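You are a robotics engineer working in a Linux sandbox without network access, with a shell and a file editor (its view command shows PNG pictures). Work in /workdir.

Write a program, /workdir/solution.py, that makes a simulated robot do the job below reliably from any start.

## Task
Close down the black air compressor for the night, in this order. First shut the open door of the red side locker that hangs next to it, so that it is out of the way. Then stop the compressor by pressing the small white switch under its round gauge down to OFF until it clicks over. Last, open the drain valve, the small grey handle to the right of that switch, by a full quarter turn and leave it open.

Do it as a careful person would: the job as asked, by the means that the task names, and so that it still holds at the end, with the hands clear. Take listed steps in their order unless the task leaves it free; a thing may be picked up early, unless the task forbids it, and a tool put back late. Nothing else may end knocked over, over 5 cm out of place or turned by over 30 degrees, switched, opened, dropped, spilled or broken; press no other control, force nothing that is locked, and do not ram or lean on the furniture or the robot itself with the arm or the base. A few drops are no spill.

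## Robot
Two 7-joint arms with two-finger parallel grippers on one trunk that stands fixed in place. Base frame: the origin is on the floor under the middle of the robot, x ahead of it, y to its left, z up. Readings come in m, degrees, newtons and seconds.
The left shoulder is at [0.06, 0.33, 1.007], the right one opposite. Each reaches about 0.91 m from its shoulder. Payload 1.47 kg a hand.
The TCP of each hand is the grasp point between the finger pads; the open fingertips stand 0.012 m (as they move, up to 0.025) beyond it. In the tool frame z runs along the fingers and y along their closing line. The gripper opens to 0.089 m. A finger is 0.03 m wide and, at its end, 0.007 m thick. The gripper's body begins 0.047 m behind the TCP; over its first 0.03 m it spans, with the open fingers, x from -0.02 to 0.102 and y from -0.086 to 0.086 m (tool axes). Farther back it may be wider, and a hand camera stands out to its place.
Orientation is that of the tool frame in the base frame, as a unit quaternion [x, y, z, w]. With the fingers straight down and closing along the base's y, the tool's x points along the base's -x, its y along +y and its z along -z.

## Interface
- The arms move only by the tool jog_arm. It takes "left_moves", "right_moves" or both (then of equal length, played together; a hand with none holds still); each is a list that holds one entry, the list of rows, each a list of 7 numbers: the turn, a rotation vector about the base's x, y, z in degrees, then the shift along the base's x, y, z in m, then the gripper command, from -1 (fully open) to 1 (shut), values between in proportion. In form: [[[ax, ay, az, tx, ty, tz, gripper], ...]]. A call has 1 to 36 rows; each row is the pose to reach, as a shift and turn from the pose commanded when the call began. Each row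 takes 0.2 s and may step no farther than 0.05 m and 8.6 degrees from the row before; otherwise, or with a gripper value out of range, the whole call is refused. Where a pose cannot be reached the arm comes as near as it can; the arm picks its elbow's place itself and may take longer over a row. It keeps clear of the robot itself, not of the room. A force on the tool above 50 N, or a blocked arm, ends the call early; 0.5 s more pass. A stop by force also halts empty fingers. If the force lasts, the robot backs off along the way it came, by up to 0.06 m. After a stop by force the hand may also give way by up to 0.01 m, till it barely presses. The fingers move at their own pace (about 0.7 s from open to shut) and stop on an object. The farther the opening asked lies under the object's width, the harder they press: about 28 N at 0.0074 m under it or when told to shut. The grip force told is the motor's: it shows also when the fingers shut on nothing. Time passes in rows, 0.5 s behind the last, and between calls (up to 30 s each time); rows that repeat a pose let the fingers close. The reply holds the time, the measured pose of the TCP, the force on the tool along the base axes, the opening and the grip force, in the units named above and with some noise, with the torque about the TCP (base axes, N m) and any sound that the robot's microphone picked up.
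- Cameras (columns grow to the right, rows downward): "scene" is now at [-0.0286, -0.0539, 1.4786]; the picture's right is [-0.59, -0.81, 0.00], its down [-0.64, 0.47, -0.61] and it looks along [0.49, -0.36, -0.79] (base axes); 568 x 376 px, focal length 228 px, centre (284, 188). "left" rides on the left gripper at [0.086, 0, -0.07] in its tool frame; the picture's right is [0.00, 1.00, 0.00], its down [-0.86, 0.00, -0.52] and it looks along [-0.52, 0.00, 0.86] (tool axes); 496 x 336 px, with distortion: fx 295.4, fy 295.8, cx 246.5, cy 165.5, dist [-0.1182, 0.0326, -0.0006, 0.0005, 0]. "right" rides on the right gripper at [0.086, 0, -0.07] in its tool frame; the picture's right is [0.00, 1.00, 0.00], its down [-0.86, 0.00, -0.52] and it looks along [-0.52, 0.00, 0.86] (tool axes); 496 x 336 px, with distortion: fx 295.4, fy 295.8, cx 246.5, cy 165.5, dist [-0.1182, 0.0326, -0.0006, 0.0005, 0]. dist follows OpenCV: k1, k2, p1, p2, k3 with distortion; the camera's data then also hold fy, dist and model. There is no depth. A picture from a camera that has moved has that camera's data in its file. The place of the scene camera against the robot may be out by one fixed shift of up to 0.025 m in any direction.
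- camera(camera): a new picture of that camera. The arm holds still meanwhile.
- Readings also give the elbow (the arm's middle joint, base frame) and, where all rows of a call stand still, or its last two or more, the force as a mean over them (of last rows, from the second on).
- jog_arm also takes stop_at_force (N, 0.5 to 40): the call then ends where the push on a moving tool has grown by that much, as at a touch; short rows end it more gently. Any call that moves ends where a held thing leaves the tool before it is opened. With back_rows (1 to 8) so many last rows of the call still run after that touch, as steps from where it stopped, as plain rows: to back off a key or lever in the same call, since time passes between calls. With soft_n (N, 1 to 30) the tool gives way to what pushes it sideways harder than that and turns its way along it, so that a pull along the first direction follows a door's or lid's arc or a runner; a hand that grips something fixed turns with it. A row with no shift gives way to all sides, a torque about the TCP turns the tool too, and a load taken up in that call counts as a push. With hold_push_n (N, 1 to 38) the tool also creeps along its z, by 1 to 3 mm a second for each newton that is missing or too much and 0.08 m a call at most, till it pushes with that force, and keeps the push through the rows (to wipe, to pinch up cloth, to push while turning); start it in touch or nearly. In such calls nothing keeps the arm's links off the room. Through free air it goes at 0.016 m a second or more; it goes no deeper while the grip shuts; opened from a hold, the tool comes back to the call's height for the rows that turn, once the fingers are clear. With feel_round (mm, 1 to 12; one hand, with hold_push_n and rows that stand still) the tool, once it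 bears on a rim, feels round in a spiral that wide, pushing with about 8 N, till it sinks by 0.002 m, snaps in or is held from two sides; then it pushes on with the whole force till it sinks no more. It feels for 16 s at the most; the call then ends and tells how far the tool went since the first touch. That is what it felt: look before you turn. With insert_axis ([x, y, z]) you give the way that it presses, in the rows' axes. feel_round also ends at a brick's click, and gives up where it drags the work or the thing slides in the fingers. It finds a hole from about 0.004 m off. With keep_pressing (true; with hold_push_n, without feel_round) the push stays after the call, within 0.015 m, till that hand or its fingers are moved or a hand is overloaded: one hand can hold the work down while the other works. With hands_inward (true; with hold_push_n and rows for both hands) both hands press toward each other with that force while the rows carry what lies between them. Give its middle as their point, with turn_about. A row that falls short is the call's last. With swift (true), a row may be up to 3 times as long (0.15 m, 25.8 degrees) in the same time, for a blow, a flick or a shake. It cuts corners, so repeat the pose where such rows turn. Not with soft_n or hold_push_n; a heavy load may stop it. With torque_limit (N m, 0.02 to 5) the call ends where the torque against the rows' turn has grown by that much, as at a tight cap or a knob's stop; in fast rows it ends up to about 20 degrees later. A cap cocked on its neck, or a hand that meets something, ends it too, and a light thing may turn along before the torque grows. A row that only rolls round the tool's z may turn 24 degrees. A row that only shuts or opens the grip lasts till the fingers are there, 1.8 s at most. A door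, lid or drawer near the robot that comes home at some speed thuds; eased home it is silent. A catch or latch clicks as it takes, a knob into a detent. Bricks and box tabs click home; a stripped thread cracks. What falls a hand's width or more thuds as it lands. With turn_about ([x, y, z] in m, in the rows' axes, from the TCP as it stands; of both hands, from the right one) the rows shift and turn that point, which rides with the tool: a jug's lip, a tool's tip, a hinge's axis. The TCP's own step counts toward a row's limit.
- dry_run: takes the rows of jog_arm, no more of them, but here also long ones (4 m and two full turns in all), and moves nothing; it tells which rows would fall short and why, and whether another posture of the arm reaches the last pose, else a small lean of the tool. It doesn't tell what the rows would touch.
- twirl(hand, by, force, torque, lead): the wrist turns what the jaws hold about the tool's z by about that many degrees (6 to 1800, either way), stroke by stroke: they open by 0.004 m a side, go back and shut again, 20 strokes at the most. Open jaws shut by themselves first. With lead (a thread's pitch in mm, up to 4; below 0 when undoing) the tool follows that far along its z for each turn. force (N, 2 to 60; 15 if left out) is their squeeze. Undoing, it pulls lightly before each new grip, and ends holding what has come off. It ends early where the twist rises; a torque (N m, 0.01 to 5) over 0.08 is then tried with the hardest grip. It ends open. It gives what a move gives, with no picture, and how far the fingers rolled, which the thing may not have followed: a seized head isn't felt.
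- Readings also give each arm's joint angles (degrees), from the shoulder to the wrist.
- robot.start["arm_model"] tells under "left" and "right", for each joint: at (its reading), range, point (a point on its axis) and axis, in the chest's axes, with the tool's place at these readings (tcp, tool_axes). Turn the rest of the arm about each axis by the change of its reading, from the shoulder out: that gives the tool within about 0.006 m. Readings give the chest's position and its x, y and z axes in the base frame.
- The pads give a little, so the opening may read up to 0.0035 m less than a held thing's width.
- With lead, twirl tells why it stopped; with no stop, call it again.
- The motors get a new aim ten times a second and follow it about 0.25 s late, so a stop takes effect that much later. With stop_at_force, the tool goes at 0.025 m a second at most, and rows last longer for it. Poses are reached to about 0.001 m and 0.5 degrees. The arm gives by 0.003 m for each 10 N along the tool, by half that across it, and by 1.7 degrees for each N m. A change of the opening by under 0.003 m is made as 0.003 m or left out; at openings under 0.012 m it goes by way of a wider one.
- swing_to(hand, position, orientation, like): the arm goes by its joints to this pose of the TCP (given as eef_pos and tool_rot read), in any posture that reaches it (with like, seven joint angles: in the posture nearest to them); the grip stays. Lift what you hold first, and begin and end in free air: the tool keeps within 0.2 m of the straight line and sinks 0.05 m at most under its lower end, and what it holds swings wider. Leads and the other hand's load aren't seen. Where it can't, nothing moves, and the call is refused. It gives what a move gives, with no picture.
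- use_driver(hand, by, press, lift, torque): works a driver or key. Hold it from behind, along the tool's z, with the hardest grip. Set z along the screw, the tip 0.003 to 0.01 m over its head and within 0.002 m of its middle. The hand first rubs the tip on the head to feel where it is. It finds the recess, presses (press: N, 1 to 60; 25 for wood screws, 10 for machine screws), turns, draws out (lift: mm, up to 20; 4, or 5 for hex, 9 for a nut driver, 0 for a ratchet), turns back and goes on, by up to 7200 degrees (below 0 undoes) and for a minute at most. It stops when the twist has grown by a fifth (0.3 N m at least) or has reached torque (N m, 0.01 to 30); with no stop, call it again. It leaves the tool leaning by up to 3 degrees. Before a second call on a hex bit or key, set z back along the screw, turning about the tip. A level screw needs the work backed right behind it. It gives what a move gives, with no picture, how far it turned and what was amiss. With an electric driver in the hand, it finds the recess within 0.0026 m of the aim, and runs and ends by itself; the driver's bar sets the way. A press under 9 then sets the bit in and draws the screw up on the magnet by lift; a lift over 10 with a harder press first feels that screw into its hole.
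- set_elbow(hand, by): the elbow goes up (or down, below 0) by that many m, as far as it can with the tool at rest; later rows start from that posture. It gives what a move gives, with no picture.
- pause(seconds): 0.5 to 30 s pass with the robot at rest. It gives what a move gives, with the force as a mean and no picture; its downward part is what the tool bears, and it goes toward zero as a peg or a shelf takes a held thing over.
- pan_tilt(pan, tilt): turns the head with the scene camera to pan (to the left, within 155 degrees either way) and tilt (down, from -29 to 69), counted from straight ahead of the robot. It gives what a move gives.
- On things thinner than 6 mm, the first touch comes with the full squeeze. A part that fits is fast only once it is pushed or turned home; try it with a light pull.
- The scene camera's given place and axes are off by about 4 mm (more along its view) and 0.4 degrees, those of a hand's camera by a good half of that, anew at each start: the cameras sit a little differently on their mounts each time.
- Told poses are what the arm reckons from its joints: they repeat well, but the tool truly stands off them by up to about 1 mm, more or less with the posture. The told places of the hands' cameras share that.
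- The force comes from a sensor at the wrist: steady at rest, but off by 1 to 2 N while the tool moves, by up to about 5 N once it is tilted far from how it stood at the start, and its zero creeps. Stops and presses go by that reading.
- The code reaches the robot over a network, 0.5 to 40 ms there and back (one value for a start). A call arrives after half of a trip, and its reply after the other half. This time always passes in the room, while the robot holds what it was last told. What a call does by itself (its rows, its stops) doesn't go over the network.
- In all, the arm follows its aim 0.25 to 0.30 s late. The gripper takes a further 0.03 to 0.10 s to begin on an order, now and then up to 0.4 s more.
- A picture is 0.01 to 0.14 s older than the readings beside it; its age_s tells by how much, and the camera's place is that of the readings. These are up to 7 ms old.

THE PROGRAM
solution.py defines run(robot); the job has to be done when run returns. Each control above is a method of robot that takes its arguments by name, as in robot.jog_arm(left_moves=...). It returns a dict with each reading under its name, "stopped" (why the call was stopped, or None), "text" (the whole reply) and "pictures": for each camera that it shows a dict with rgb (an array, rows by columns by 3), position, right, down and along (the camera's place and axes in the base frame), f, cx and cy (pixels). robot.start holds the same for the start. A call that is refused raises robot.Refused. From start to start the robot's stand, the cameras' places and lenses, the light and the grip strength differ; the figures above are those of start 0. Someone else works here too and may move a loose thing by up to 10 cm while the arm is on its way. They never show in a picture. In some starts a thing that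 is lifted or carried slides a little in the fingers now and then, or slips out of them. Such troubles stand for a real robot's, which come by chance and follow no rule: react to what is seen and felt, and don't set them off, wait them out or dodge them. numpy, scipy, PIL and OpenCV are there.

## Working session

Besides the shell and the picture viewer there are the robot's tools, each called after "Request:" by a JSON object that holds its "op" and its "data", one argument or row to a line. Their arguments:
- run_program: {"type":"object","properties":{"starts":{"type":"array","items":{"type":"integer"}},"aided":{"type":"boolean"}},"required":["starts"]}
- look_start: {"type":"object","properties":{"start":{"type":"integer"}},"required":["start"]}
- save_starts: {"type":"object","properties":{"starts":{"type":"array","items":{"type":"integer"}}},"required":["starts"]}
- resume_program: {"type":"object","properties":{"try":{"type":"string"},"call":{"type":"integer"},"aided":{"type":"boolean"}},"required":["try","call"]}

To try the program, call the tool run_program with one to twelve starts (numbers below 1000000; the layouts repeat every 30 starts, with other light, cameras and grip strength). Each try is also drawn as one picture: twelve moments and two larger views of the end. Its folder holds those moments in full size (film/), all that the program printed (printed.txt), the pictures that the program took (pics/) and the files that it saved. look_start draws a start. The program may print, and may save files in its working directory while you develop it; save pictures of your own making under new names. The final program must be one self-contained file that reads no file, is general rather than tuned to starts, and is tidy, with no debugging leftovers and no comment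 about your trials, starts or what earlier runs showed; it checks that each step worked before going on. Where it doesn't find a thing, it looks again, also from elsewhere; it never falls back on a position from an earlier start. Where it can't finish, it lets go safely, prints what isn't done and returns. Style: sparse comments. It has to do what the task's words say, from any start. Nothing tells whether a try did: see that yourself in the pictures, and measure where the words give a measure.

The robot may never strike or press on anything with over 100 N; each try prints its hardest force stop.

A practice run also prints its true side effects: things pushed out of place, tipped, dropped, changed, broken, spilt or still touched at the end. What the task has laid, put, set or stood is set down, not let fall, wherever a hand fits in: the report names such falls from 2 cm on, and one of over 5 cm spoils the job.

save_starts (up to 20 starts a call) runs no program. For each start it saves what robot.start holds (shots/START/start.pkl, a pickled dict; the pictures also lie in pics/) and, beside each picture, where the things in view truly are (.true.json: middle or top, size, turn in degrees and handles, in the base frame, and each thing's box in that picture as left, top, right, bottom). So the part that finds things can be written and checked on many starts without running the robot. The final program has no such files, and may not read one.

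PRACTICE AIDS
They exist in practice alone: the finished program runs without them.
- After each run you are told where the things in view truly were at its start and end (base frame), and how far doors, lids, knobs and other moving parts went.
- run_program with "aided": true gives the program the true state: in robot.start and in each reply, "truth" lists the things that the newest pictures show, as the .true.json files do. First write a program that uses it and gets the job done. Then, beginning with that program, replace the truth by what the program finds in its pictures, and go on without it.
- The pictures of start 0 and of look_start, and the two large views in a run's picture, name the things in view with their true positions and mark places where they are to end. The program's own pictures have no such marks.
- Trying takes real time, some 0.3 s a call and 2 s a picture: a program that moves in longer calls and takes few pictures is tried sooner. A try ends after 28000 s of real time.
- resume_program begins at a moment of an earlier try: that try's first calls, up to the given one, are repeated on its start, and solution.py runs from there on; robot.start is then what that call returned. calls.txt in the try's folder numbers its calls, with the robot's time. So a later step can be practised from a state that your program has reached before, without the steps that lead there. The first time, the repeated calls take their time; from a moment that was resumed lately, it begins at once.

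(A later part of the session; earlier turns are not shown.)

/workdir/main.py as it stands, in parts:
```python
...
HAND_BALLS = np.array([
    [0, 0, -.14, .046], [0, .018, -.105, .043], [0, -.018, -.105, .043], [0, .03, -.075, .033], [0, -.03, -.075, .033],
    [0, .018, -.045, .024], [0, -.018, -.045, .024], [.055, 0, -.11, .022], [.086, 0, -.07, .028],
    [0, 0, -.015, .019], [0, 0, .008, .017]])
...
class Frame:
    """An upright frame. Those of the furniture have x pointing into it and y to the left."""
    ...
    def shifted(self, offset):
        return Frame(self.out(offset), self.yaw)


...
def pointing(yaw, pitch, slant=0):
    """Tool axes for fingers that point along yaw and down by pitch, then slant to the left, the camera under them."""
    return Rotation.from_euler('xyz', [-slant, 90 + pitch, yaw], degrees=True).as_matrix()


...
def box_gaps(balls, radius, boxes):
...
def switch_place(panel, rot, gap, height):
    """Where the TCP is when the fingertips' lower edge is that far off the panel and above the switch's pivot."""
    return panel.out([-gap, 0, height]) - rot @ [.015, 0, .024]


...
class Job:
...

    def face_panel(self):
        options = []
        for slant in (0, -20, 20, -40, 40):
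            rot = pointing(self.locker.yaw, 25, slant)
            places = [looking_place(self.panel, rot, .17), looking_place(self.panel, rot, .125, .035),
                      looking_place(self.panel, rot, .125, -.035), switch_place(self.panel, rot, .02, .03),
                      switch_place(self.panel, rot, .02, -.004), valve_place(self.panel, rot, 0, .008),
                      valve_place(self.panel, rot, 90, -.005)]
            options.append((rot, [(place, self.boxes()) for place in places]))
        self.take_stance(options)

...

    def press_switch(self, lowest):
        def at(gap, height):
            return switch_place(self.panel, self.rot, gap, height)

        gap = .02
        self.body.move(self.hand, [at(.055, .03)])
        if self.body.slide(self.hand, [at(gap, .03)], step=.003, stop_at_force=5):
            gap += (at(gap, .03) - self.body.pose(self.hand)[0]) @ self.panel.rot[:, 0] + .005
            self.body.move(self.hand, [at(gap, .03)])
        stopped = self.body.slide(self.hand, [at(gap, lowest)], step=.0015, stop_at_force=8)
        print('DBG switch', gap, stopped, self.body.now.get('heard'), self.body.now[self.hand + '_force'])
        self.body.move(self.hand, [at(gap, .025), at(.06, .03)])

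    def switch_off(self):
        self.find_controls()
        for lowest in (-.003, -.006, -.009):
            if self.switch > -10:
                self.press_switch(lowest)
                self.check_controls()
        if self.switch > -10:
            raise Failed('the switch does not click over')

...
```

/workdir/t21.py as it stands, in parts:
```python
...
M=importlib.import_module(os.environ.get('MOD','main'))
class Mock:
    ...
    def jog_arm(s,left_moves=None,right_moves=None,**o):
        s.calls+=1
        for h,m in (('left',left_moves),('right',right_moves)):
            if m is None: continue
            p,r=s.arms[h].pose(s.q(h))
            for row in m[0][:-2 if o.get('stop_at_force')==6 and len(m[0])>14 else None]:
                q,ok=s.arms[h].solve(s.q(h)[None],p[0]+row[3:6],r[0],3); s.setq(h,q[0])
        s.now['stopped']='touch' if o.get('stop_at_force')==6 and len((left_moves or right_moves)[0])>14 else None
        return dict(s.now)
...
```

Request:
{"op": "run_program", "data": {
  "starts": [168,63,19]
}}

```text
start 168: the program ran to its end; ended at 197 s after 152 calls; force stops 0; side effects: none; picture: runs/022_start168/film.png
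truly, at the start (base frame, m): side locker door middle [0.562, -0.319, 0.7], turned to 40.0 degrees (shut 0.0, open 100.0); compressor switch middle [0.377, -0.596, 0.653], turned to 25.0 degrees (shut -25.0, open 25.0); drain valve middle [0.317, -0.649, 0.65], turned to -0.0 degrees (shut 0.0, open 90.0); pressure needle middle [0.38, -0.606, 0.787], turned to -107.1 degrees (shut -135.0, open 135.0)
truly, at the end (base frame, m): side locker door middle [0.655, -0.369, 0.7], turned to -0.0 degrees (shut 0.0, open 100.0); compressor switch middle [0.377, -0.596, 0.653], turned to 25.0 degrees (shut -25.0, open 25.0); drain valve middle [0.317, -0.649, 0.65], turned to 0.1 degrees (shut 0.0, open 90.0)
truly, parts that move: side locker door turns from 0 (shut) to 100 (open) degrees: 40 at the start, -0 to 40 on the way, -0 at the end; compressor switch turns from -25 (shut) to 25 (open) degrees: 25 at the start, 2.2 to 25 on the way, 25 at the end; drain valve turns from 0 (shut) to 90 (open) degrees: -0 at the start, -0 to 0.1 on the way, 0.1 at the end; pressure needle turns from -135 (shut) to 135 (open) degrees: -107.1 at the start, -107.1 to 108.4 on the way, 108.4 at the end
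2.  61. -46.] [61, 66, 31, 60, None, 49]
DBG travel right [   3.  -34.   -4.  119.   -2.   95. -136.] [[21.0, 2.0, 8.0, 121.0, -42.0, 74.0, -96.0], [24.0, 6.0, 7.0, 131.0, -92.0, 61.0, -46.0]] 78.6
DBG door push True -0.9287108300276214 click
DBG stance right [  22.  -16.   -9.  105.   -2.   91. -122.] [None, 67, None, 61, None, 60]
DBG travel right [ 24.  12.   7. 123. -93.  60. -48.] [[22.0, -16.0, -9.0, 105.0, -2.0, 91.0, -122.0]] 94.2
DBG door -0.5038051171640302 0.9364613856928926
FAKE spot miss 0.78
FAKE spot miss -0.0
FAKE spot miss -0.0
FAKE spot miss 0.64
FAKE spot miss -0.0
FAKE spot miss 0.62
FAKE spot miss 0.72
FAKE spot miss 0.86
FAKE spot miss 0.72
FAKE spot miss 0.84
FAKE spot miss 0.71
DBG spots [([-0.011, -0.207, 0.644], 0.2), ([-0.094, -0.591, 0.645], 0.2), ([-0.102, -0.597, 0.645], 0.2), ([-0.011, -0.204, 0.643], 0.2), ([-0.113, -0.595, 0.645], 0.2), ([-0.011, -0.205, 0.644], 0.2), ([-0.008, -0.208, 0.643], 0.2), ([-0.009, -0.207, 0.644], 0.2), ([-0.008, -0.209, 0.643], 0.2), ([-0.009, -0.207, 0.644], 0.2), ([-0.007, -0.21, 0.642], 0.2)]
DBG stance right [   9.  -52.  -20.  125.  -16.  105. -143.] [None, 59, None, 48, None, 56]
DBG travel right [  23.  -16.  -10.  104.   -3.   91. -122.] [[9.0, -52.0, -20.0, 125.0, -16.0, 105.0, -143.0]] 101.5
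FAKE spot miss 0.86
DBG spots [([-0.01, -0.206, 0.644], 0.2)]
DBG stance right [-92. -44.  11. 124.   8. 100. 142.] [None, 58, None, 56, None, 53]
DBG travel right [  10.  -53.  -20.  125.  -17.  105. -142.] [[-92.0, -44.0, 11.0, 124.0, 8.0, 100.0, 142.0]] 107.2
DBG spots [([-0.009, -0.205, 0.644], 0.82)]
DBG stance right [-112.   39.    5.  142.   74.   68.   16.] [None, None, None, None, None, None, None, 31, None, 32]
DBG travel right [-93. -44.  11. 124.   8. 100. 142.] [[-112.0, 39.0, 5.0, 142.0, 74.0, 68.0, 16.0]] 128.2
FAKE controls miss [ 0.3877 -0.6024  0.642 ] [25.2   2.17  0.79]
DBG controls [ 0.3877 -0.6024  0.642 ] 25.2 2.2 0.2
FAKE controls miss [ 0.389  -0.6031  0.6429] [23.42  1.41  0.76]
DBG controls [ 0.389  -0.6031  0.6429] 23.4 1.4 0.2
DBG controls [ 0.3883 -0.6026  0.6413] 23.6 1.7 0.75
FAKE short press
DBG switch 0.02 False None [0.8, -1.2, 2.9]
DBG controls [ 0.3876 -0.6021  0.6414] 24.9 3.1 0.78
DBG switch 0.02 True None [1.0, -1.4, 2.3]
DBG controls [ 0.3881 -0.6023  0.6412] 24.7 2.8 0.79
DBG switch 0.02 True None [0.7, -0.9, 4.7]
DBG controls [ 0.3869 -0.6019  0.6412] 26.3 3.4 0.78
Not done: switch the compressor off, open the drain valve (the switch does not click over).

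start 63: the program ran to its end; ended at 216 s after 165 calls; force stops 0; side effects: none; picture: runs/022_start63/film.png
truly, at the start (base frame, m): side locker door middle [0.319, 0.562, 0.7], turned to 40.0 degrees (shut 0.0, open 100.0); compressor switch middle [0.596, 0.377, 0.653], turned to 25.0 degrees (shut -25.0, open 25.0); drain valve middle [0.649, 0.317, 0.65], turned to -0.0 degrees (shut 0.0, open 90.0); top tool chest drawer middle [0.081, 1.142, 0.975], slid to 0.0 (shut 0.0, open 0.302); second tool chest drawer middle [0.08, 1.141, 0.919], slid to 0.0 (shut 0.0, open 0.302); third tool chest drawer middle [0.077, 1.138, 0.857], slid to 0.0 (shut 0.0, open 0.302); pressure needle middle [0.605, 0.38, 0.789], turned to -96.7 degrees (shut -135.0, open 135.0); fourth tool chest drawer middle [0.075, 1.136, 0.785], slid to 0.0 (shut 0.0, open 0.302)
truly, at the end (base frame, m): side locker door middle [0.369, 0.655, 0.7], turned to -0.0 degrees (shut 0.0, open 100.0); compressor switch middle [0.596, 0.377, 0.637], turned to -25.0 degrees (shut -25.0, open 25.0); drain valve middle [0.656, 0.31, 0.66], turned to 90.0 degrees (shut 0.0, open 90.0); pressure needle middle [0.605, 0.38, 0.79], turned to -90.1 degrees (shut -135.0, open 135.0)
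truly, parts that move: side locker door turns from 0 (shut) to 100 (open) degrees: 40 at the start, -0 to 40 on the way, -0 at the end; compressor switch turns from -25 (shut) to 25 (open) degrees: 25 at the start, -25 to 25 on the way, -25 at the end; drain valve turns from 0 (shut) to 90 (open) degrees: -0 at the start, -0 to 90 on the way, 90 at the end; top tool chest drawer slides from 0 (shut) to 302 (open) mm: 0 at the start, 0 to 0 on the way, 0 at the end; second tool chest drawer slides from 0 (shut) to 302 (open) mm: 0 at the start, 0 to 0 on the way, 0 at the end; third tool chest drawer slides from 0 (shut) to 302 (open) mm: 0 at the start, 0 to 0 on the way, 0 at the end; pressure needle turns from -135 (shut) to 135 (open) degrees: -96.7 at the start, -96.7 to 108.4 on the way, -90.1 at the end; fourth tool chest drawer slides from 0 (shut) to 302 (open) mm: 0 at the start, 0 to 0 on the way, 0 at the end
 True -0.45473831407223164 click
DBG stance left [  -1.  -48.  -14.  125.  -11.  102. -147.] [54, None, 53, None, 37, None]
DBG travel left [ -71.  -46.  -16.  157. -139.  -24.  -65.] [[-58.0, -59.0, -11.0, 147.0, -114.0, -2.0, -81.0], [-35.0, -53.0, -19.0, 147.0, -70.0, 46.0, -116.0], [-1.0, -48.0, -14.0, 125.0, -11.0, 102.0, -147.0]] 113.9
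DBG door 0.002744645136004413 0.933443125725861
FAKE spot miss 0.75
FAKE spot miss 0.06
FAKE spot miss 0.22
FAKE spot miss 0.78
FAKE spot miss 0.2
FAKE spot miss 0.78
FAKE spot miss 0.73
FAKE spot miss 0.83
FAKE spot miss 0.72
FAKE spot miss 0.84
FAKE spot miss 0.68
DBG spots [([-0.014, -0.2, 0.645], 0.2), ([0.055, -0.054, 0.645], 0.2), ([0.019, -0.507, 0.645], 0.2), ([-0.013, -0.203, 0.644], 0.2), ([0.019, -0.507, 0.644], 0.2), ([-0.013, -0.203, 0.644], 0.2), ([-0.008, -0.213, 0.645], 0.2), ([-0.01, -0.208, 0.643], 0.2), ([-0.01, -0.209, 0.643], 0.2), ([-0.011, -0.208, 0.644], 0.2), ([-0.009, -0.211, 0.642], 0.2)]
DBG stance left [  10.  -12.    2.  101.    0.   91. -123.] [71, None, 66, None, 62, None]
DBG travel left [   0.  -48.  -14.  125.  -11.  102. -147.] [[10.0, -12.0, 2.0, 101.0, 0.0, 91.0, -123.0]] 124.1
FAKE spot miss 0.86
DBG spots [([-0.012, -0.207, 0.644], 0.2)]
DBG stance left [  16.   16.    7.   68.   -2.   96. -113.] [72, None, 68, None, 64, None]
DBG travel left [  10.  -12.    2.  101.    0.   91. -123.] [[16.0, 16.0, 7.0, 68.0, -2.0, 96.0, -113.0]] 129.7
DBG spots [([-0.013, -0.206, 0.645], 0.85)]
DBG stance left [ 19.  39.  17. 128. -98.  73. -16.] [66, None, 48, None, 55, None, 9, None, None, None]
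DBG travel left [  15.   16.    7.   68.   -2.   96. -113.] [[19.0, 39.0, 17.0, 128.0, -98.0, 73.0, -16.0]] 132.9
FAKE controls miss [0.6052 0.3857 0.6455] [25.17 -0.56  0.78]
DBG controls [0.6052 0.3857 0.6455] 25.2 -0.6 0.2
FAKE controls miss [0.606  0.3862 0.6466] [22.33 -0.41  0.87]
DBG controls [0.606  0.3862 0.6466] 22.3 -0.4 0.2
DBG controls [0.6061 0.3864 0.6454] 23.5 -0.1 0.8
FAKE short press
DBG switch 0.02 False None [-0.2, 0.0, 1.7]
DBG controls [0.6046 0.3856 0.6456] 23.6 0.6 0.82
DBG switch 0.02 False click [-2.2, -0.1, 3.6]
DBG controls [0.6061 0.386  0.6447] -21.9 -0.1 0.94
FAKE stall
DBG end [-0.0005  0.0164 -0.0233] [-2.   2.3 -1.3] False
DBG controls [0.6052 0.3849 0.6451] -21.9 41.1 0.9
DBG arc [-2.4 -0.3 -4.2]
DBG end [-0.002  -0.      0.0017] [-1.2 -1.5  0.1] True
DBG controls [0.6064 0.3858 0.646 ] -23.3 90.0 0.91
The door is shut, the switch is OFF and the drain valve is open.

start 19: the program ran to its end; ended at 208 s after 151 calls; force stops 0; side effects: none; picture: runs/022_start19/film.png
truly, at the start (base frame, m): side locker door middle [0.623, 0.121, 0.7], turned to 40.0 degrees (shut 0.0, open 100.0); compressor switch middle [0.688, -0.205, 0.653], turned to 25.0 degrees (shut -25.0, open 25.0); drain valve middle [0.683, -0.285, 0.65], turned to -0.0 degrees (shut 0.0, open 90.0); pressure needle middle [0.697, -0.21, 0.787], turned to -106.4 degrees (shut -135.0, open 135.0)
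truly, at the end (base frame, m): side locker door middle [0.724, 0.152, 0.7], turned to -0.0 degrees (shut 0.0, open 100.0); compressor switch middle [0.688, -0.205, 0.637], turned to -25.0 degrees (shut -25.0, open 25.0); drain valve middle [0.683, -0.295, 0.66], turned to 90.0 degrees (shut 0.0, open 90.0); pressure needle middle [0.697, -0.21, 0.789], turned to -96.1 degrees (shut -135.0, open 135.0)
truly, parts that move: side locker door turns from 0 (shut) to 100 (open) degrees: 40 at the start, -0 to 40 on the way, -0 at the end; compressor switch turns from -25 (shut) to 25 (open) degrees: 25 at the start, -25 to 25 on the way, -25 at the end; drain valve turns from 0 (shut) to 90 (open) degrees: -0 at the start, -0 to 90 on the way, 90 at the end; pressure needle turns from -135 (shut) to 135 (open) degrees: -106.4 at the start, -106.4 to 108.4 on the way, -96.1 at the end
.8
DBG hop left [-14.  -4.  46. 104. -75.  65. -95.] [ -3.  -4.  36. 104. -76.  66. -94.] 0.016
DBG door 0.08730736795834607 0.9439299374839598
FAKE spot miss 0.75
FAKE spot miss 0.54
FAKE spot miss 0.63
FAKE spot miss 0.85
FAKE spot miss 0.64
FAKE spot miss 0.85
FAKE spot miss 0.69
FAKE spot miss 0.85
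FAKE spot miss 0.67
FAKE spot miss 0.83
FAKE spot miss 0.65
DBG spots [([-0.012, -0.205, 0.644], 0.2), ([-0.013, -0.205, 0.645], 0.2), ([-0.011, -0.207, 0.643], 0.2), ([-0.01, -0.206, 0.644], 0.2), ([-0.011, -0.207, 0.643], 0.2), ([-0.01, -0.206, 0.644], 0.2), ([-0.01, -0.209, 0.644], 0.2), ([-0.013, -0.205, 0.644], 0.2), ([-0.012, -0.207, 0.643], 0.2), ([-0.01, -0.206, 0.643], 0.2), ([-0.012, -0.206, 0.644], 0.2)]
DBG stance right [ -65.   32.  108.   90.  -31.  100. -139.] [None, 64, None, 58, None, 59]
DBG travel left [ -24.   16.   66.   78.  -14.   95. -140.] [[-70.0, -20.0, 0.0, 80.0, 0.0, 80.0, 0.0]] 92.0
DBG travel right [-69. -20.  -1.  80.  -0.  80.   0.] [[-65.0, 32.0, 108.0, 90.0, -31.0, 100.0, -139.0]] 105.8
DBG hop right [-67.   1.  43.  84. -13.  88. -56.] [-56.   0.  31.  84. -12.  88. -56.] 0.017
FAKE spot miss 0.88
DBG spots [([-0.01, -0.205, 0.644], 0.2)]
DBG stance right [ -73.   54.  121.   91.  -50.  114. -143.] [None, 67, None, 50, None, 64]
DBG travel right [ -65.   33.  109.   90.  -32.  100. -139.] [[-73.0, 54.0, 121.0, 91.0, -50.0, 114.0, -143.0]] 117.6
DBG spots [([-0.009, -0.206, 0.644], 0.81)]
DBG stance right [  33.   38.    0.  132. -121.   61.  -19.] [None, 42, None, 50, None, 27, None, 36, None, 27]
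DBG travel right [ -73.   54.  121.   91.  -49.  114. -143.] [[33.0, 38.0, 0.0, 132.0, -121.0, 61.0, -19.0]] 120.7
FAKE controls miss [ 0.7034 -0.2077  0.6456] [23.83 -0.19  0.87]
DBG controls [ 0.7034 -0.2077  0.6456] 23.8 -0.2 0.2
FAKE controls miss [ 0.7046 -0.208   0.646 ] [23.73  1.56  0.91]
DBG controls [ 0.7046 -0.208   0.646 ] 23.7 1.6 0.2
DBG controls [ 0.7047 -0.2075  0.6459] 24.1 0.8 0.89
FAKE short press
DBG switch 0.02 False None [0.1, -0.2, 0.3]
DBG controls [ 0.7026 -0.2076  0.646 ] 23.4 -0.5 0.88
DBG switch 0.02 False click [-2.7, -0.9, 5.6]
DBG controls [ 0.7027 -0.2076  0.6445] -19.7 -0.8 0.97
FAKE stall
DBG end [-0.0007  0.0159 -0.0226] [-0.7  2.  -4.4] False
DBG controls [ 0.7023 -0.2072  0.6451] -21.0 43.6 0.96
DBG arc [-1.1  1.5 -4.6]
DBG end [-0.0015 -0.0009  0.0001] [-7.4  1.1 -0.2] True
DBG controls [ 0.702  -0.2073  0.6455] -21.6 90.5 0.95
The door is shut, the switch is OFF and the drain valve is open.
```

View /workdir/runs/022_start168/film.png

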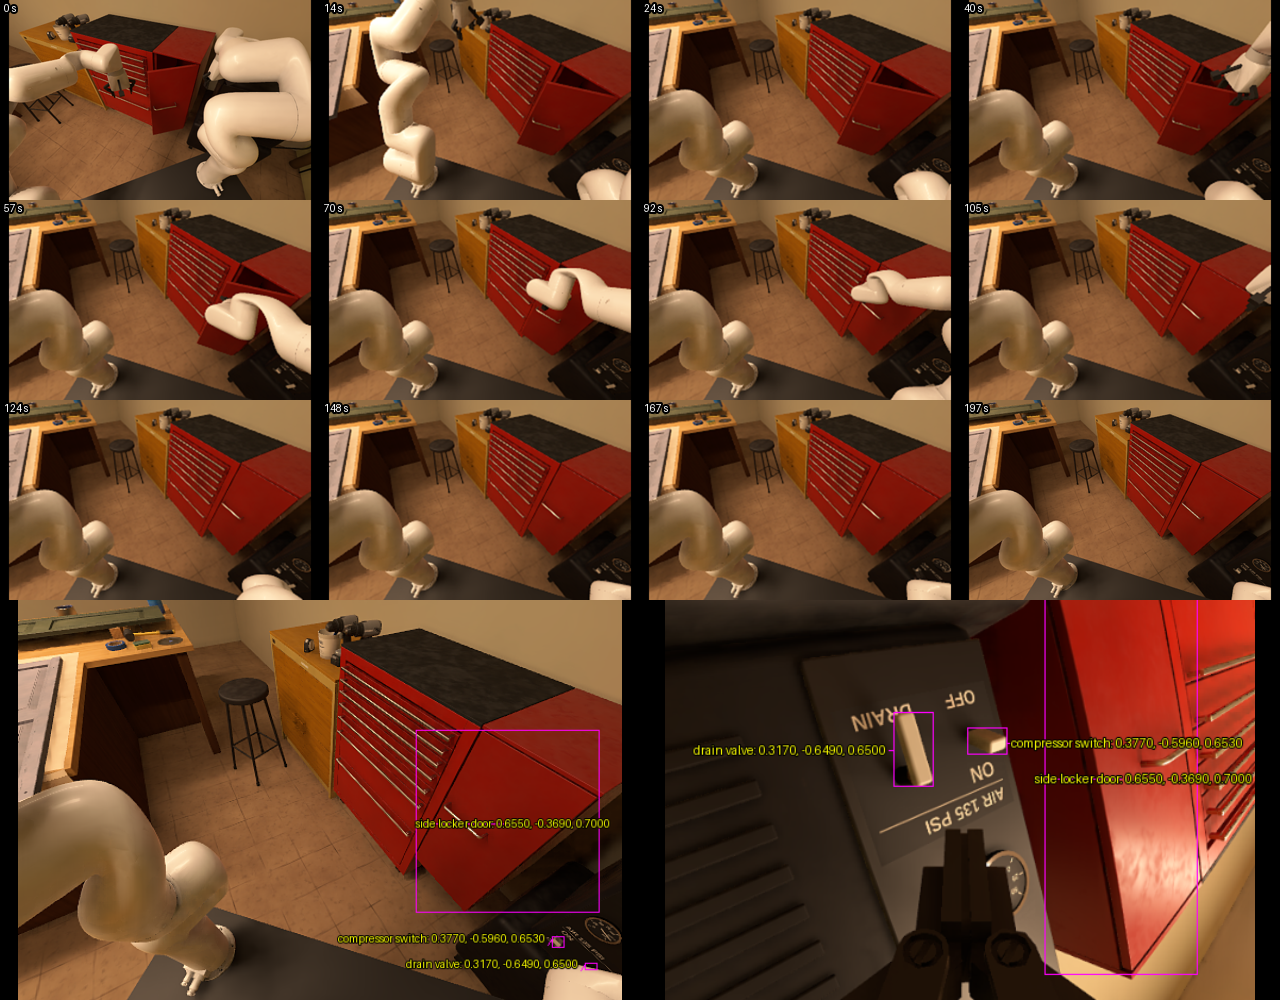

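```bash
cd /workdir && cut -c1-200 runs/022_start168/printed.txt | head -32; tail -32 runs/022_start168/calls.txt | tr '\n' ';'; ls runs/022_start168/film; for s in 63 19; do grep -E "DBG (locker|door|stance)|FAKE (locker|short push)" runs/022_start$s/printed.txt | cut -c1-130; done
```

```text
FAKE locker miss [ 0.539 -0.473  0.   ] (np.float64(39.826464493291134), np.float64(0.8935871044851522))
DBG locker [ 0.5395 -0.4729  0.    ] -44.85 39.8 0.3
FAKE locker miss [ 0.54  -0.473  0.   ] (np.float64(39.84346034094165), np.float64(0.9034031208714871))
DBG locker [ 0.5399 -0.4731  0.    ] -44.8 39.8 0.3
DBG locker [ 0.5394 -0.4733  0.    ] -44.75 39.7 0.889
DBG stance right [ -45.  -24.   42.  105.   16.   94. -140.] [None, 65, None, 57, None, 58]
DBG travel left [  28.   46.   22.   22.  -17.  113. -143.] [[-70.0, -20.0, 0.0, 80.0, 0.0, 80.0, 0.0]] 8.2
DBG hop left [-40.  -0.   7.  63.  -5.  90. -43.] [-30.   0.  -4.  62.  -5.  90. -43.] 0.016
DBG travel right [-78. -20.  41. 101.  13.  94. 142.] [[-45.0, -24.0, 42.0, 105.0, 16.0, 94.0, -140.0]] 22.4
FAKE locker miss [ 0.54  -0.472  0.   ] (np.float64(39.72041001213751), np.float64(0.8985480124929605))
DBG locker [ 0.5402 -0.4719  0.    ] -44.8 39.7 0.3
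DBG stance right [  12.  -35.  -11.  119.   -6.   96. -132.] [None, 70, None, 62, None, 65]
DBG travel right [ -40.  -22.   38.  105.   14.   93. -139.] [[12.0, -35.0, -11.0, 119.0, -6.0, 96.0, -132.0]] 42.1
DBG locker [ 0.5407 -0.4682  0.    ] -44.85 39.4 0.899
DBG stance right [ 14. -16.  21. 154. -97.  51. -43.] [59, 54, None, 54, None, 45]
DBG travel right [  14.  -35.  -12.  119.   -7.   96. -132.] [[22.0, -25.0, 13.0, 141.0, -47.0, 67.0, -74.0], [14.0, -16.0, 21.0, 154.0, -97.0, 51.0, -43.0]] 48.7
FAKE short push
DBG door push False 16.98606248824694 None
DBG stance right [  11.  -16.    0.  105.    0.   91. -124.] [None, 66, None, 60, None, 59]
DBG travel right [ 15.   1.  21. 137. -98.  56. -45.] [[11.0, -16.0, 0.0, 105.0, 0.0, 91.0, -124.0]] 67.5
FAKE locker miss [ 0.54  -0.469  0.   ] (np.float64(16.564556667482737), np.float64(0.9301583940964259))
DBG door 16.564556667482737 0.3
DBG stance right [   4.  -34.   -5.  119.   -3.   95. -135.] [None, 73, None, 61, None, 65]
DBG travel right [  11.  -16.    0.  105.   -0.   91. -124.] [[4.0, -34.0, -5.0, 119.0, -3.0, 95.0, -135.0]] 76.3
DBG door 16.870540980027307 0.9568185998749108
DBG stance right [ 24.   6.   7. 131. -92.  61. -46.] [61, 66, 31, 60, None, 49]
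DBG travel right [   3.  -34.   -4.  119.   -2.   95. -136.] [[21.0, 2.0, 8.0, 121.0, -42.0, 74.0, -96.0], [24.0, 6.0, 7.0, 131.0, -92.0, 61.0, -46.0]] 78.6
DBG door push True -0.9287108300276214 click
DBG stance right [  22.  -16.   -9.  105.   -2.   91. -122.] [None, 67, None, 61, None, 60]
DBG travel right [ 24.  12.   7. 123. -93.  60. -48.] [[22.0, -16.0, -9.0, 105.0, -2.0, 91.0, -122.0]] 94.2
DBG door -0.5038051171640302 0.9364613856928926
FAKE spot miss 0.78
121 144.0 s camera;122 145.6 s jog_arm;123 145.6 s camera;124 148.0 s jog_arm;125 148.0 s camera;126 149.6 s jog_arm;127 149.6 s camera;128 153.2 s jog_arm;129 156.1 s jog_arm;130 158.7 s jog_arm;131 160.0 s jog_arm;132 161.8 s jog_arm;133 161.8 s camera;134 163.4 s jog_arm;135 163.4 s camera;136 167.3 s jog_arm;137 170.2 s jog_arm;138 174.1 s jog_arm;139 175.4 s jog_arm;140 177.2 s jog_arm;141 177.2 s camera;142 178.8 s jog_arm;143 178.8 s camera;144 182.7 s jog_arm;145 185.7 s jog_arm;146 189.5 s jog_arm;147 190.8 s jog_arm;148 192.6 s jog_arm;149 192.6 s camera;150 194.2 s jog_arm;151 194.2 s camera;152 196.8 s jog_arm;00_0s.png
01_14s.png
02_24s.png
03_40s.png
04_57s.png
05_70s.png
06_92s.png
07_105s.png
08_124s.png
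09_148s.png
10_167s.png
11_197s.png
FAKE locker miss [0.473 0.539 0.   ] (np.float64(39.51707511324341), np.float64(0.8810570183599864))
DBG locker [0.4732 0.5387 0.    ] 45.86 39.5 0.3
FAKE locker miss [0.472 0.541 0.   ] (np.float64(40.14193755543362), np.float64(0.8786277738050181))
DBG locker [0.4719 0.541  0.    ] 45.47 40.1 0.3
DBG locker [0.4683 0.5413 0.    ] 45.2 39.9 0.874
DBG stance left [ -26.  -46.   -2.  125.   -1.  100. -137.] [51, None, 55, None, 52, None]
FAKE locker miss [0.471 0.542 0.   ] (np.float64(40.106003299053455), np.float64(0.8728392992632968))
DBG locker [0.4709 0.5422 0.    ] 45.49 40.1 0.3
DBG stance left [  -4.  -34.   -0.  119.   -0.   95. -139.] [73, None, 69, None, 59, None]
DBG locker [0.4711 0.5412 0.    ] 45.41 40.0 0.893
DBG stance left [  6. -47.   0. 153. 138. -67.  86.] [None, None, 21, None, 25, None]
FAKE short push
DBG door push False 17.32344677024217 None
DBG stance left [  -2.  -48.  -14.  125.  -10.  102. -148.] [50, None, 48, None, 41, None]
FAKE locker miss [0.471 0.539 0.   ] (np.float64(16.661865761915887), np.float64(0.9460098320790007))
DBG door 16.661865761915887 0.3
DBG stance left [   1.  -34.   -3.  119.   -2.   95. -136.] [73, None, 68, None, 63, None]
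DBG door 16.830682235137697 0.9634926638666481
DBG stance left [ -77.  -54.   -7.  161. -139.  -29.  -58.] [None, None, 38, None, 34, None]
DBG door push True -0.45473831407223164 click
DBG stance left [  -1.  -48.  -14.  125.  -11.  102. -147.] [54, None, 53, None, 37, None]
DBG door 0.002744645136004413 0.933443125725861
DBG stance left [  10.  -12.    2.  101.    0.   91. -123.] [71, None, 66, None, 62, None]
DBG stance left [  16.   16.    7.   68.   -2.   96. -113.] [72, None, 68, None, 64, None]
DBG stance left [ 19.  39.  17. 128. -98.  73. -16.] [66, None, 48, None, 55, None, 9, None, None, None]
FAKE locker miss [ 0.713 -0.006  0.   ] (np.float64(39.16308653242975), np.float64(0.9297269000967954))
DBG locker [ 0.7132 -0.0056  0.    ] -0.26 39.2 0.3
FAKE locker miss [ 0.715 -0.005  0.   ] (np.float64(39.615854477106964), np.float64(0.8964692632267222))
DBG locker [ 0.7151 -0.0049  0.    ] -0.15 39.6 0.3
DBG locker [ 0.7155 -0.0053  0.    ] 0.0 39.6 0.873
DBG stance left [  24.    8.    8.   79.   -1.   93. -124.] [69, 68, 69, 54, 58, 60]
FAKE locker miss [ 0.717 -0.005  0.   ] (np.float64(39.721246750444365), np.float64(0.8957127516384338))
DBG locker [ 0.7166 -0.0047  0.    ] 0.06 39.7 0.3
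DBG stance left [  32.   30.   17.   49.   -9.  103. -135.] [72, 65, 68, 56, 58, 58]
DBG locker [ 0.7164 -0.0035  0.    ] 0.05 39.7 0.903
DBG stance left [ 31.  -4.  13. 143. -95.  58. -44.] [60, 59, 53, 50, 42, None]
FAKE short push
DBG door push False 17.508040334303853 None
DBG stance left [ -24.   15.   66.   79.  -14.   95. -140.] [62, 63, 60, 49, 51, 56]
FAKE locker miss [ 0.716 -0.004  0.   ] (np.float64(16.37404202222917), np.float64(0.9235614319866203))
DBG door 16.37404202222917 0.3
DBG stance left [  16.   36.   53.   48.  -29.  106. -126.] [71, 65, 66, 55, 60, 59]
DBG door 16.495140888473276 0.9509265454596055
DBG stance left [   7.   -4.   14.  141. -129.   35.  -33.] [62, 63, 57, 55, 46, None]
DBG door push True -0.039600315434634936 click
DBG stance left [ -25.   16.   67.   79.  -15.   95. -140.] [62, 63, 60, 49, 52, 56]
DBG door 0.08730736795834607 0.9439299374839598
DBG stance right [ -65.   32.  108.   90.  -31.  100. -139.] [None, 64, None, 58, None, 59]
DBG stance right [ -73.   54.  121.   91.  -50.  114. -143.] [None, 67, None, 50, None, 64]
DBG stance right [  33.   38.    0.  132. -121.   61.  -19.] [None, 42, None, 50, None, 27, None, 36, None, 27]
```

```bash
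cd /workdir && python - <<'E'
import numpy as np, main as M
P=M.Frame([0,0,0],0)
for sl in (40,30,20,0,-20,-40):
    rot=M.pointing(0,25,sl); tcp=M.switch_place(P,rot,.02,-.004)
    b=(tcp+M.HAND_BALLS[:,:3]@rot.T)[None]
    print(sl,'gap to valve while pressing',M.box_gaps(b,M.HAND_BALLS[:,3],[(P.shifted(M.VALVE),*M.LEVER)]).round(3))
E
python - <<'E'
s=open('/workdir/main.py').read()
s=s.replace('''    def face_panel(self):
        options = []
        for slant in (0, -20, 20, -40, 40):''','''    def face_panel(self):
        """The fingers never slant to the left, which would bring the hand down on the valve."""
        options = []
        for slant in (0, -20, -40, -30, -50):''')
s=s.replace("def press_switch(self, lowest):","def press_switch(self, lowest, force):")
s=s.replace("step=.0015, stop_at_force=8)","step=.0015, stop_at_force=force)")
s=s.replace('''        for lowest in (-.003, -.006, -.009):
            if self.switch > -10:
                self.press_switch(lowest)''','''        for lowest, force in ((-.003, 8), (-.006, 12), (-.009, 16)):
            if self.switch > -10:
                self.press_switch(lowest, force)''')
open('/workdir/main.py','w').write(s)
E
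export OMP_NUM_THREADS=1 OPENBLAS_NUM_THREADS=1
sed -i "s/if o.get('stop_at_force')==6 and len(m\[0\])>14 else None/if o.get('stop_at_force')==6 and len(m[0])>14 else None/" t21.py
(timeout 550 python t21.py 1.3 6 0 9 12 60 168 219 192 72 > o1.txt 2>&1 &
timeout 550 python t21.py 1.3 6 3 105 225 126 1 2 22 84 > o2.txt 2>&1; wait); cat o1.txt o2.txt | grep -c OK; cat o1.txt o2.txt | grep -v OK | cut -c1-200; cut -c1-200 o1.txt | awk 'NR%3==0'
```

```text
40 gap to valve while pressing [-0.001]
30 gap to valve while pressing [0.012]
20 gap to valve while pressing [0.024]
0 gap to valve while pressing [0.047]
-20 gap to valve while pressing [0.062]
-40 gap to valve while pressing [0.067]
96
0 -45 2 OK 66 J2min -49.0 2s |  right [ -44 -22  41 104  15  93 -139]  right [-33 -23 62 149 -90 37 -42]  right [-68 56 128 100 -46 114 -81]  right [-41 62 50 141 -99 115 -14]
0 -45 5 OK 72 J2min -49.0 2s |  right [ -36 -22  34 106  12  93 -137]  right [ 6 -21 27 157 -97 46 -43]  right [  5 -17  4 106  1  91 -126]  right [ 9 39  5 143 -80 74 -14]
9 -45 2 OK 66 J2min -32.0 2s |  right [ -42 -22  41 104  14  93 -139]  right [-24 -31 54 155 -92 31 -41]  right [-68 56 128 100 -46 114 -81]  right [ -43  58  48 147 -101 112 -13]
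9 -45 5 OK 72 J2min -32.0 2s |  right [ -35 -21  35 105  12  93 -137]  right [ 7 -21 26 157 -98 45 -42]  right [  5 -16  4 105  1  91 -127]  right [ 7 38  7 147 -82 75 -11]
12 -45 2 OK 66 J2min -31.0 2s |  right [ -41 -23  39 105  14  93 -139]  right [-23 -31 53 156 -93 31 -41]  right [-68 57 129 101 -46 115 -81]  right [ -42  60  49 144 -100 114 -14]
12 -45 5 OK 72 J2min -30.0 2s |  right [ -35 -21  36 105  12  93 -134]  right [ 13 -22 24 159 -94 48 -44]  right [  4 -17  6 105  2  91 -123]  right [ 7 40  6 142 -80 75 -14]
60 -45 2 OK 74 J2min -44.0 2s |  right [ -42 -22  39 105  14  93 -139]  right [-18 -25 48 155 -94 37 -41]  right [ -24 -18  27 105  8  92 -134]  right [-16 44 29 144 -87 90 -11]
60 -45 5 OK 73 J2min -44.0 2s |  right [ -35 -20  35 104  11  92 -137]  right [ -8 -20 38 154 -98 42 -41]  right [ -14 -16  19 104  5  91 -132]  right [ -4 40 17 144 -84 82 -12]
168 -45 2 OK 73 J2min -24.0 2s |  right [ -42 -24  40 105  15  93 -139]  right [-17 -23 49 153 -91 41 -42]  right [ -24 -19  27 106  9  92 -132]  right [-18 44 28 145 -88 90 -11]
168 -45 5 OK 73 J2min -24.0 2s |  right [ -35 -19  35 104  11  92 -134]  right [ 7 -17 27 154 -95 49 -43]  right [  4 -15  5 104  1  91 -124]  right [ 6 39  5 143 -81 74 -14]
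219 -45 2 OK 71 J2min -25.0 2s |  right [ -21 -19  26 106  8  92 -131]  right [ 8 -25 28 160 -94 45 -44]  right [  1 -17  9 106  3  91 -125]  right [ 6 39  8 143 -81 76 -14]
219 -45 5 OK 71 J2min -26.0 2s |  right [ -17 -18  21 106  6  92 -133]  right [ 11 -26  21 161 -100  43 -43]  right [  5 -17  4 106  1  91 -127]  right [ 3 39 11 146 -82 78 -11]
192 -45 2 OK 74 J2min -28.0 2s |  right [ -42 -23  40 105  14  93 -139]  right [-20 -28 50 156 -92 35 -42]  right [ -24 -19  27 105  8  92 -133]  right [-16 44 28 143 -87 90 -13]
192 -45 5 OK 73 J2min -35.0 2s |  right [ -35 -19  36 103  11  92 -134]  right [ 5 -20 28 156 -96 46 -43]  right [  4 -15  5 104  1  91 -125]  right [ 9 39  6 144 -79 74 -13]
72 -45 2 OK 74 J2min -28.0 2s |  right [ -43 -21  41 103  14  93 -139]  right [-20 -27 49 155 -96 34 -40]  right [ -25 -17  28 104  8  92 -133]  right [-17 44 28 143 -89 90 -12]
72 -45 5 OK 72 J2min -28.0 2s |  right [ -35 -22  35 106  13  93 -136]  right [ 8 -17 27 154 -94 50 -43]  right [  5 -17  4 106  1  91 -125]  right [ 9 38  6 144 -78 74 -14]
```

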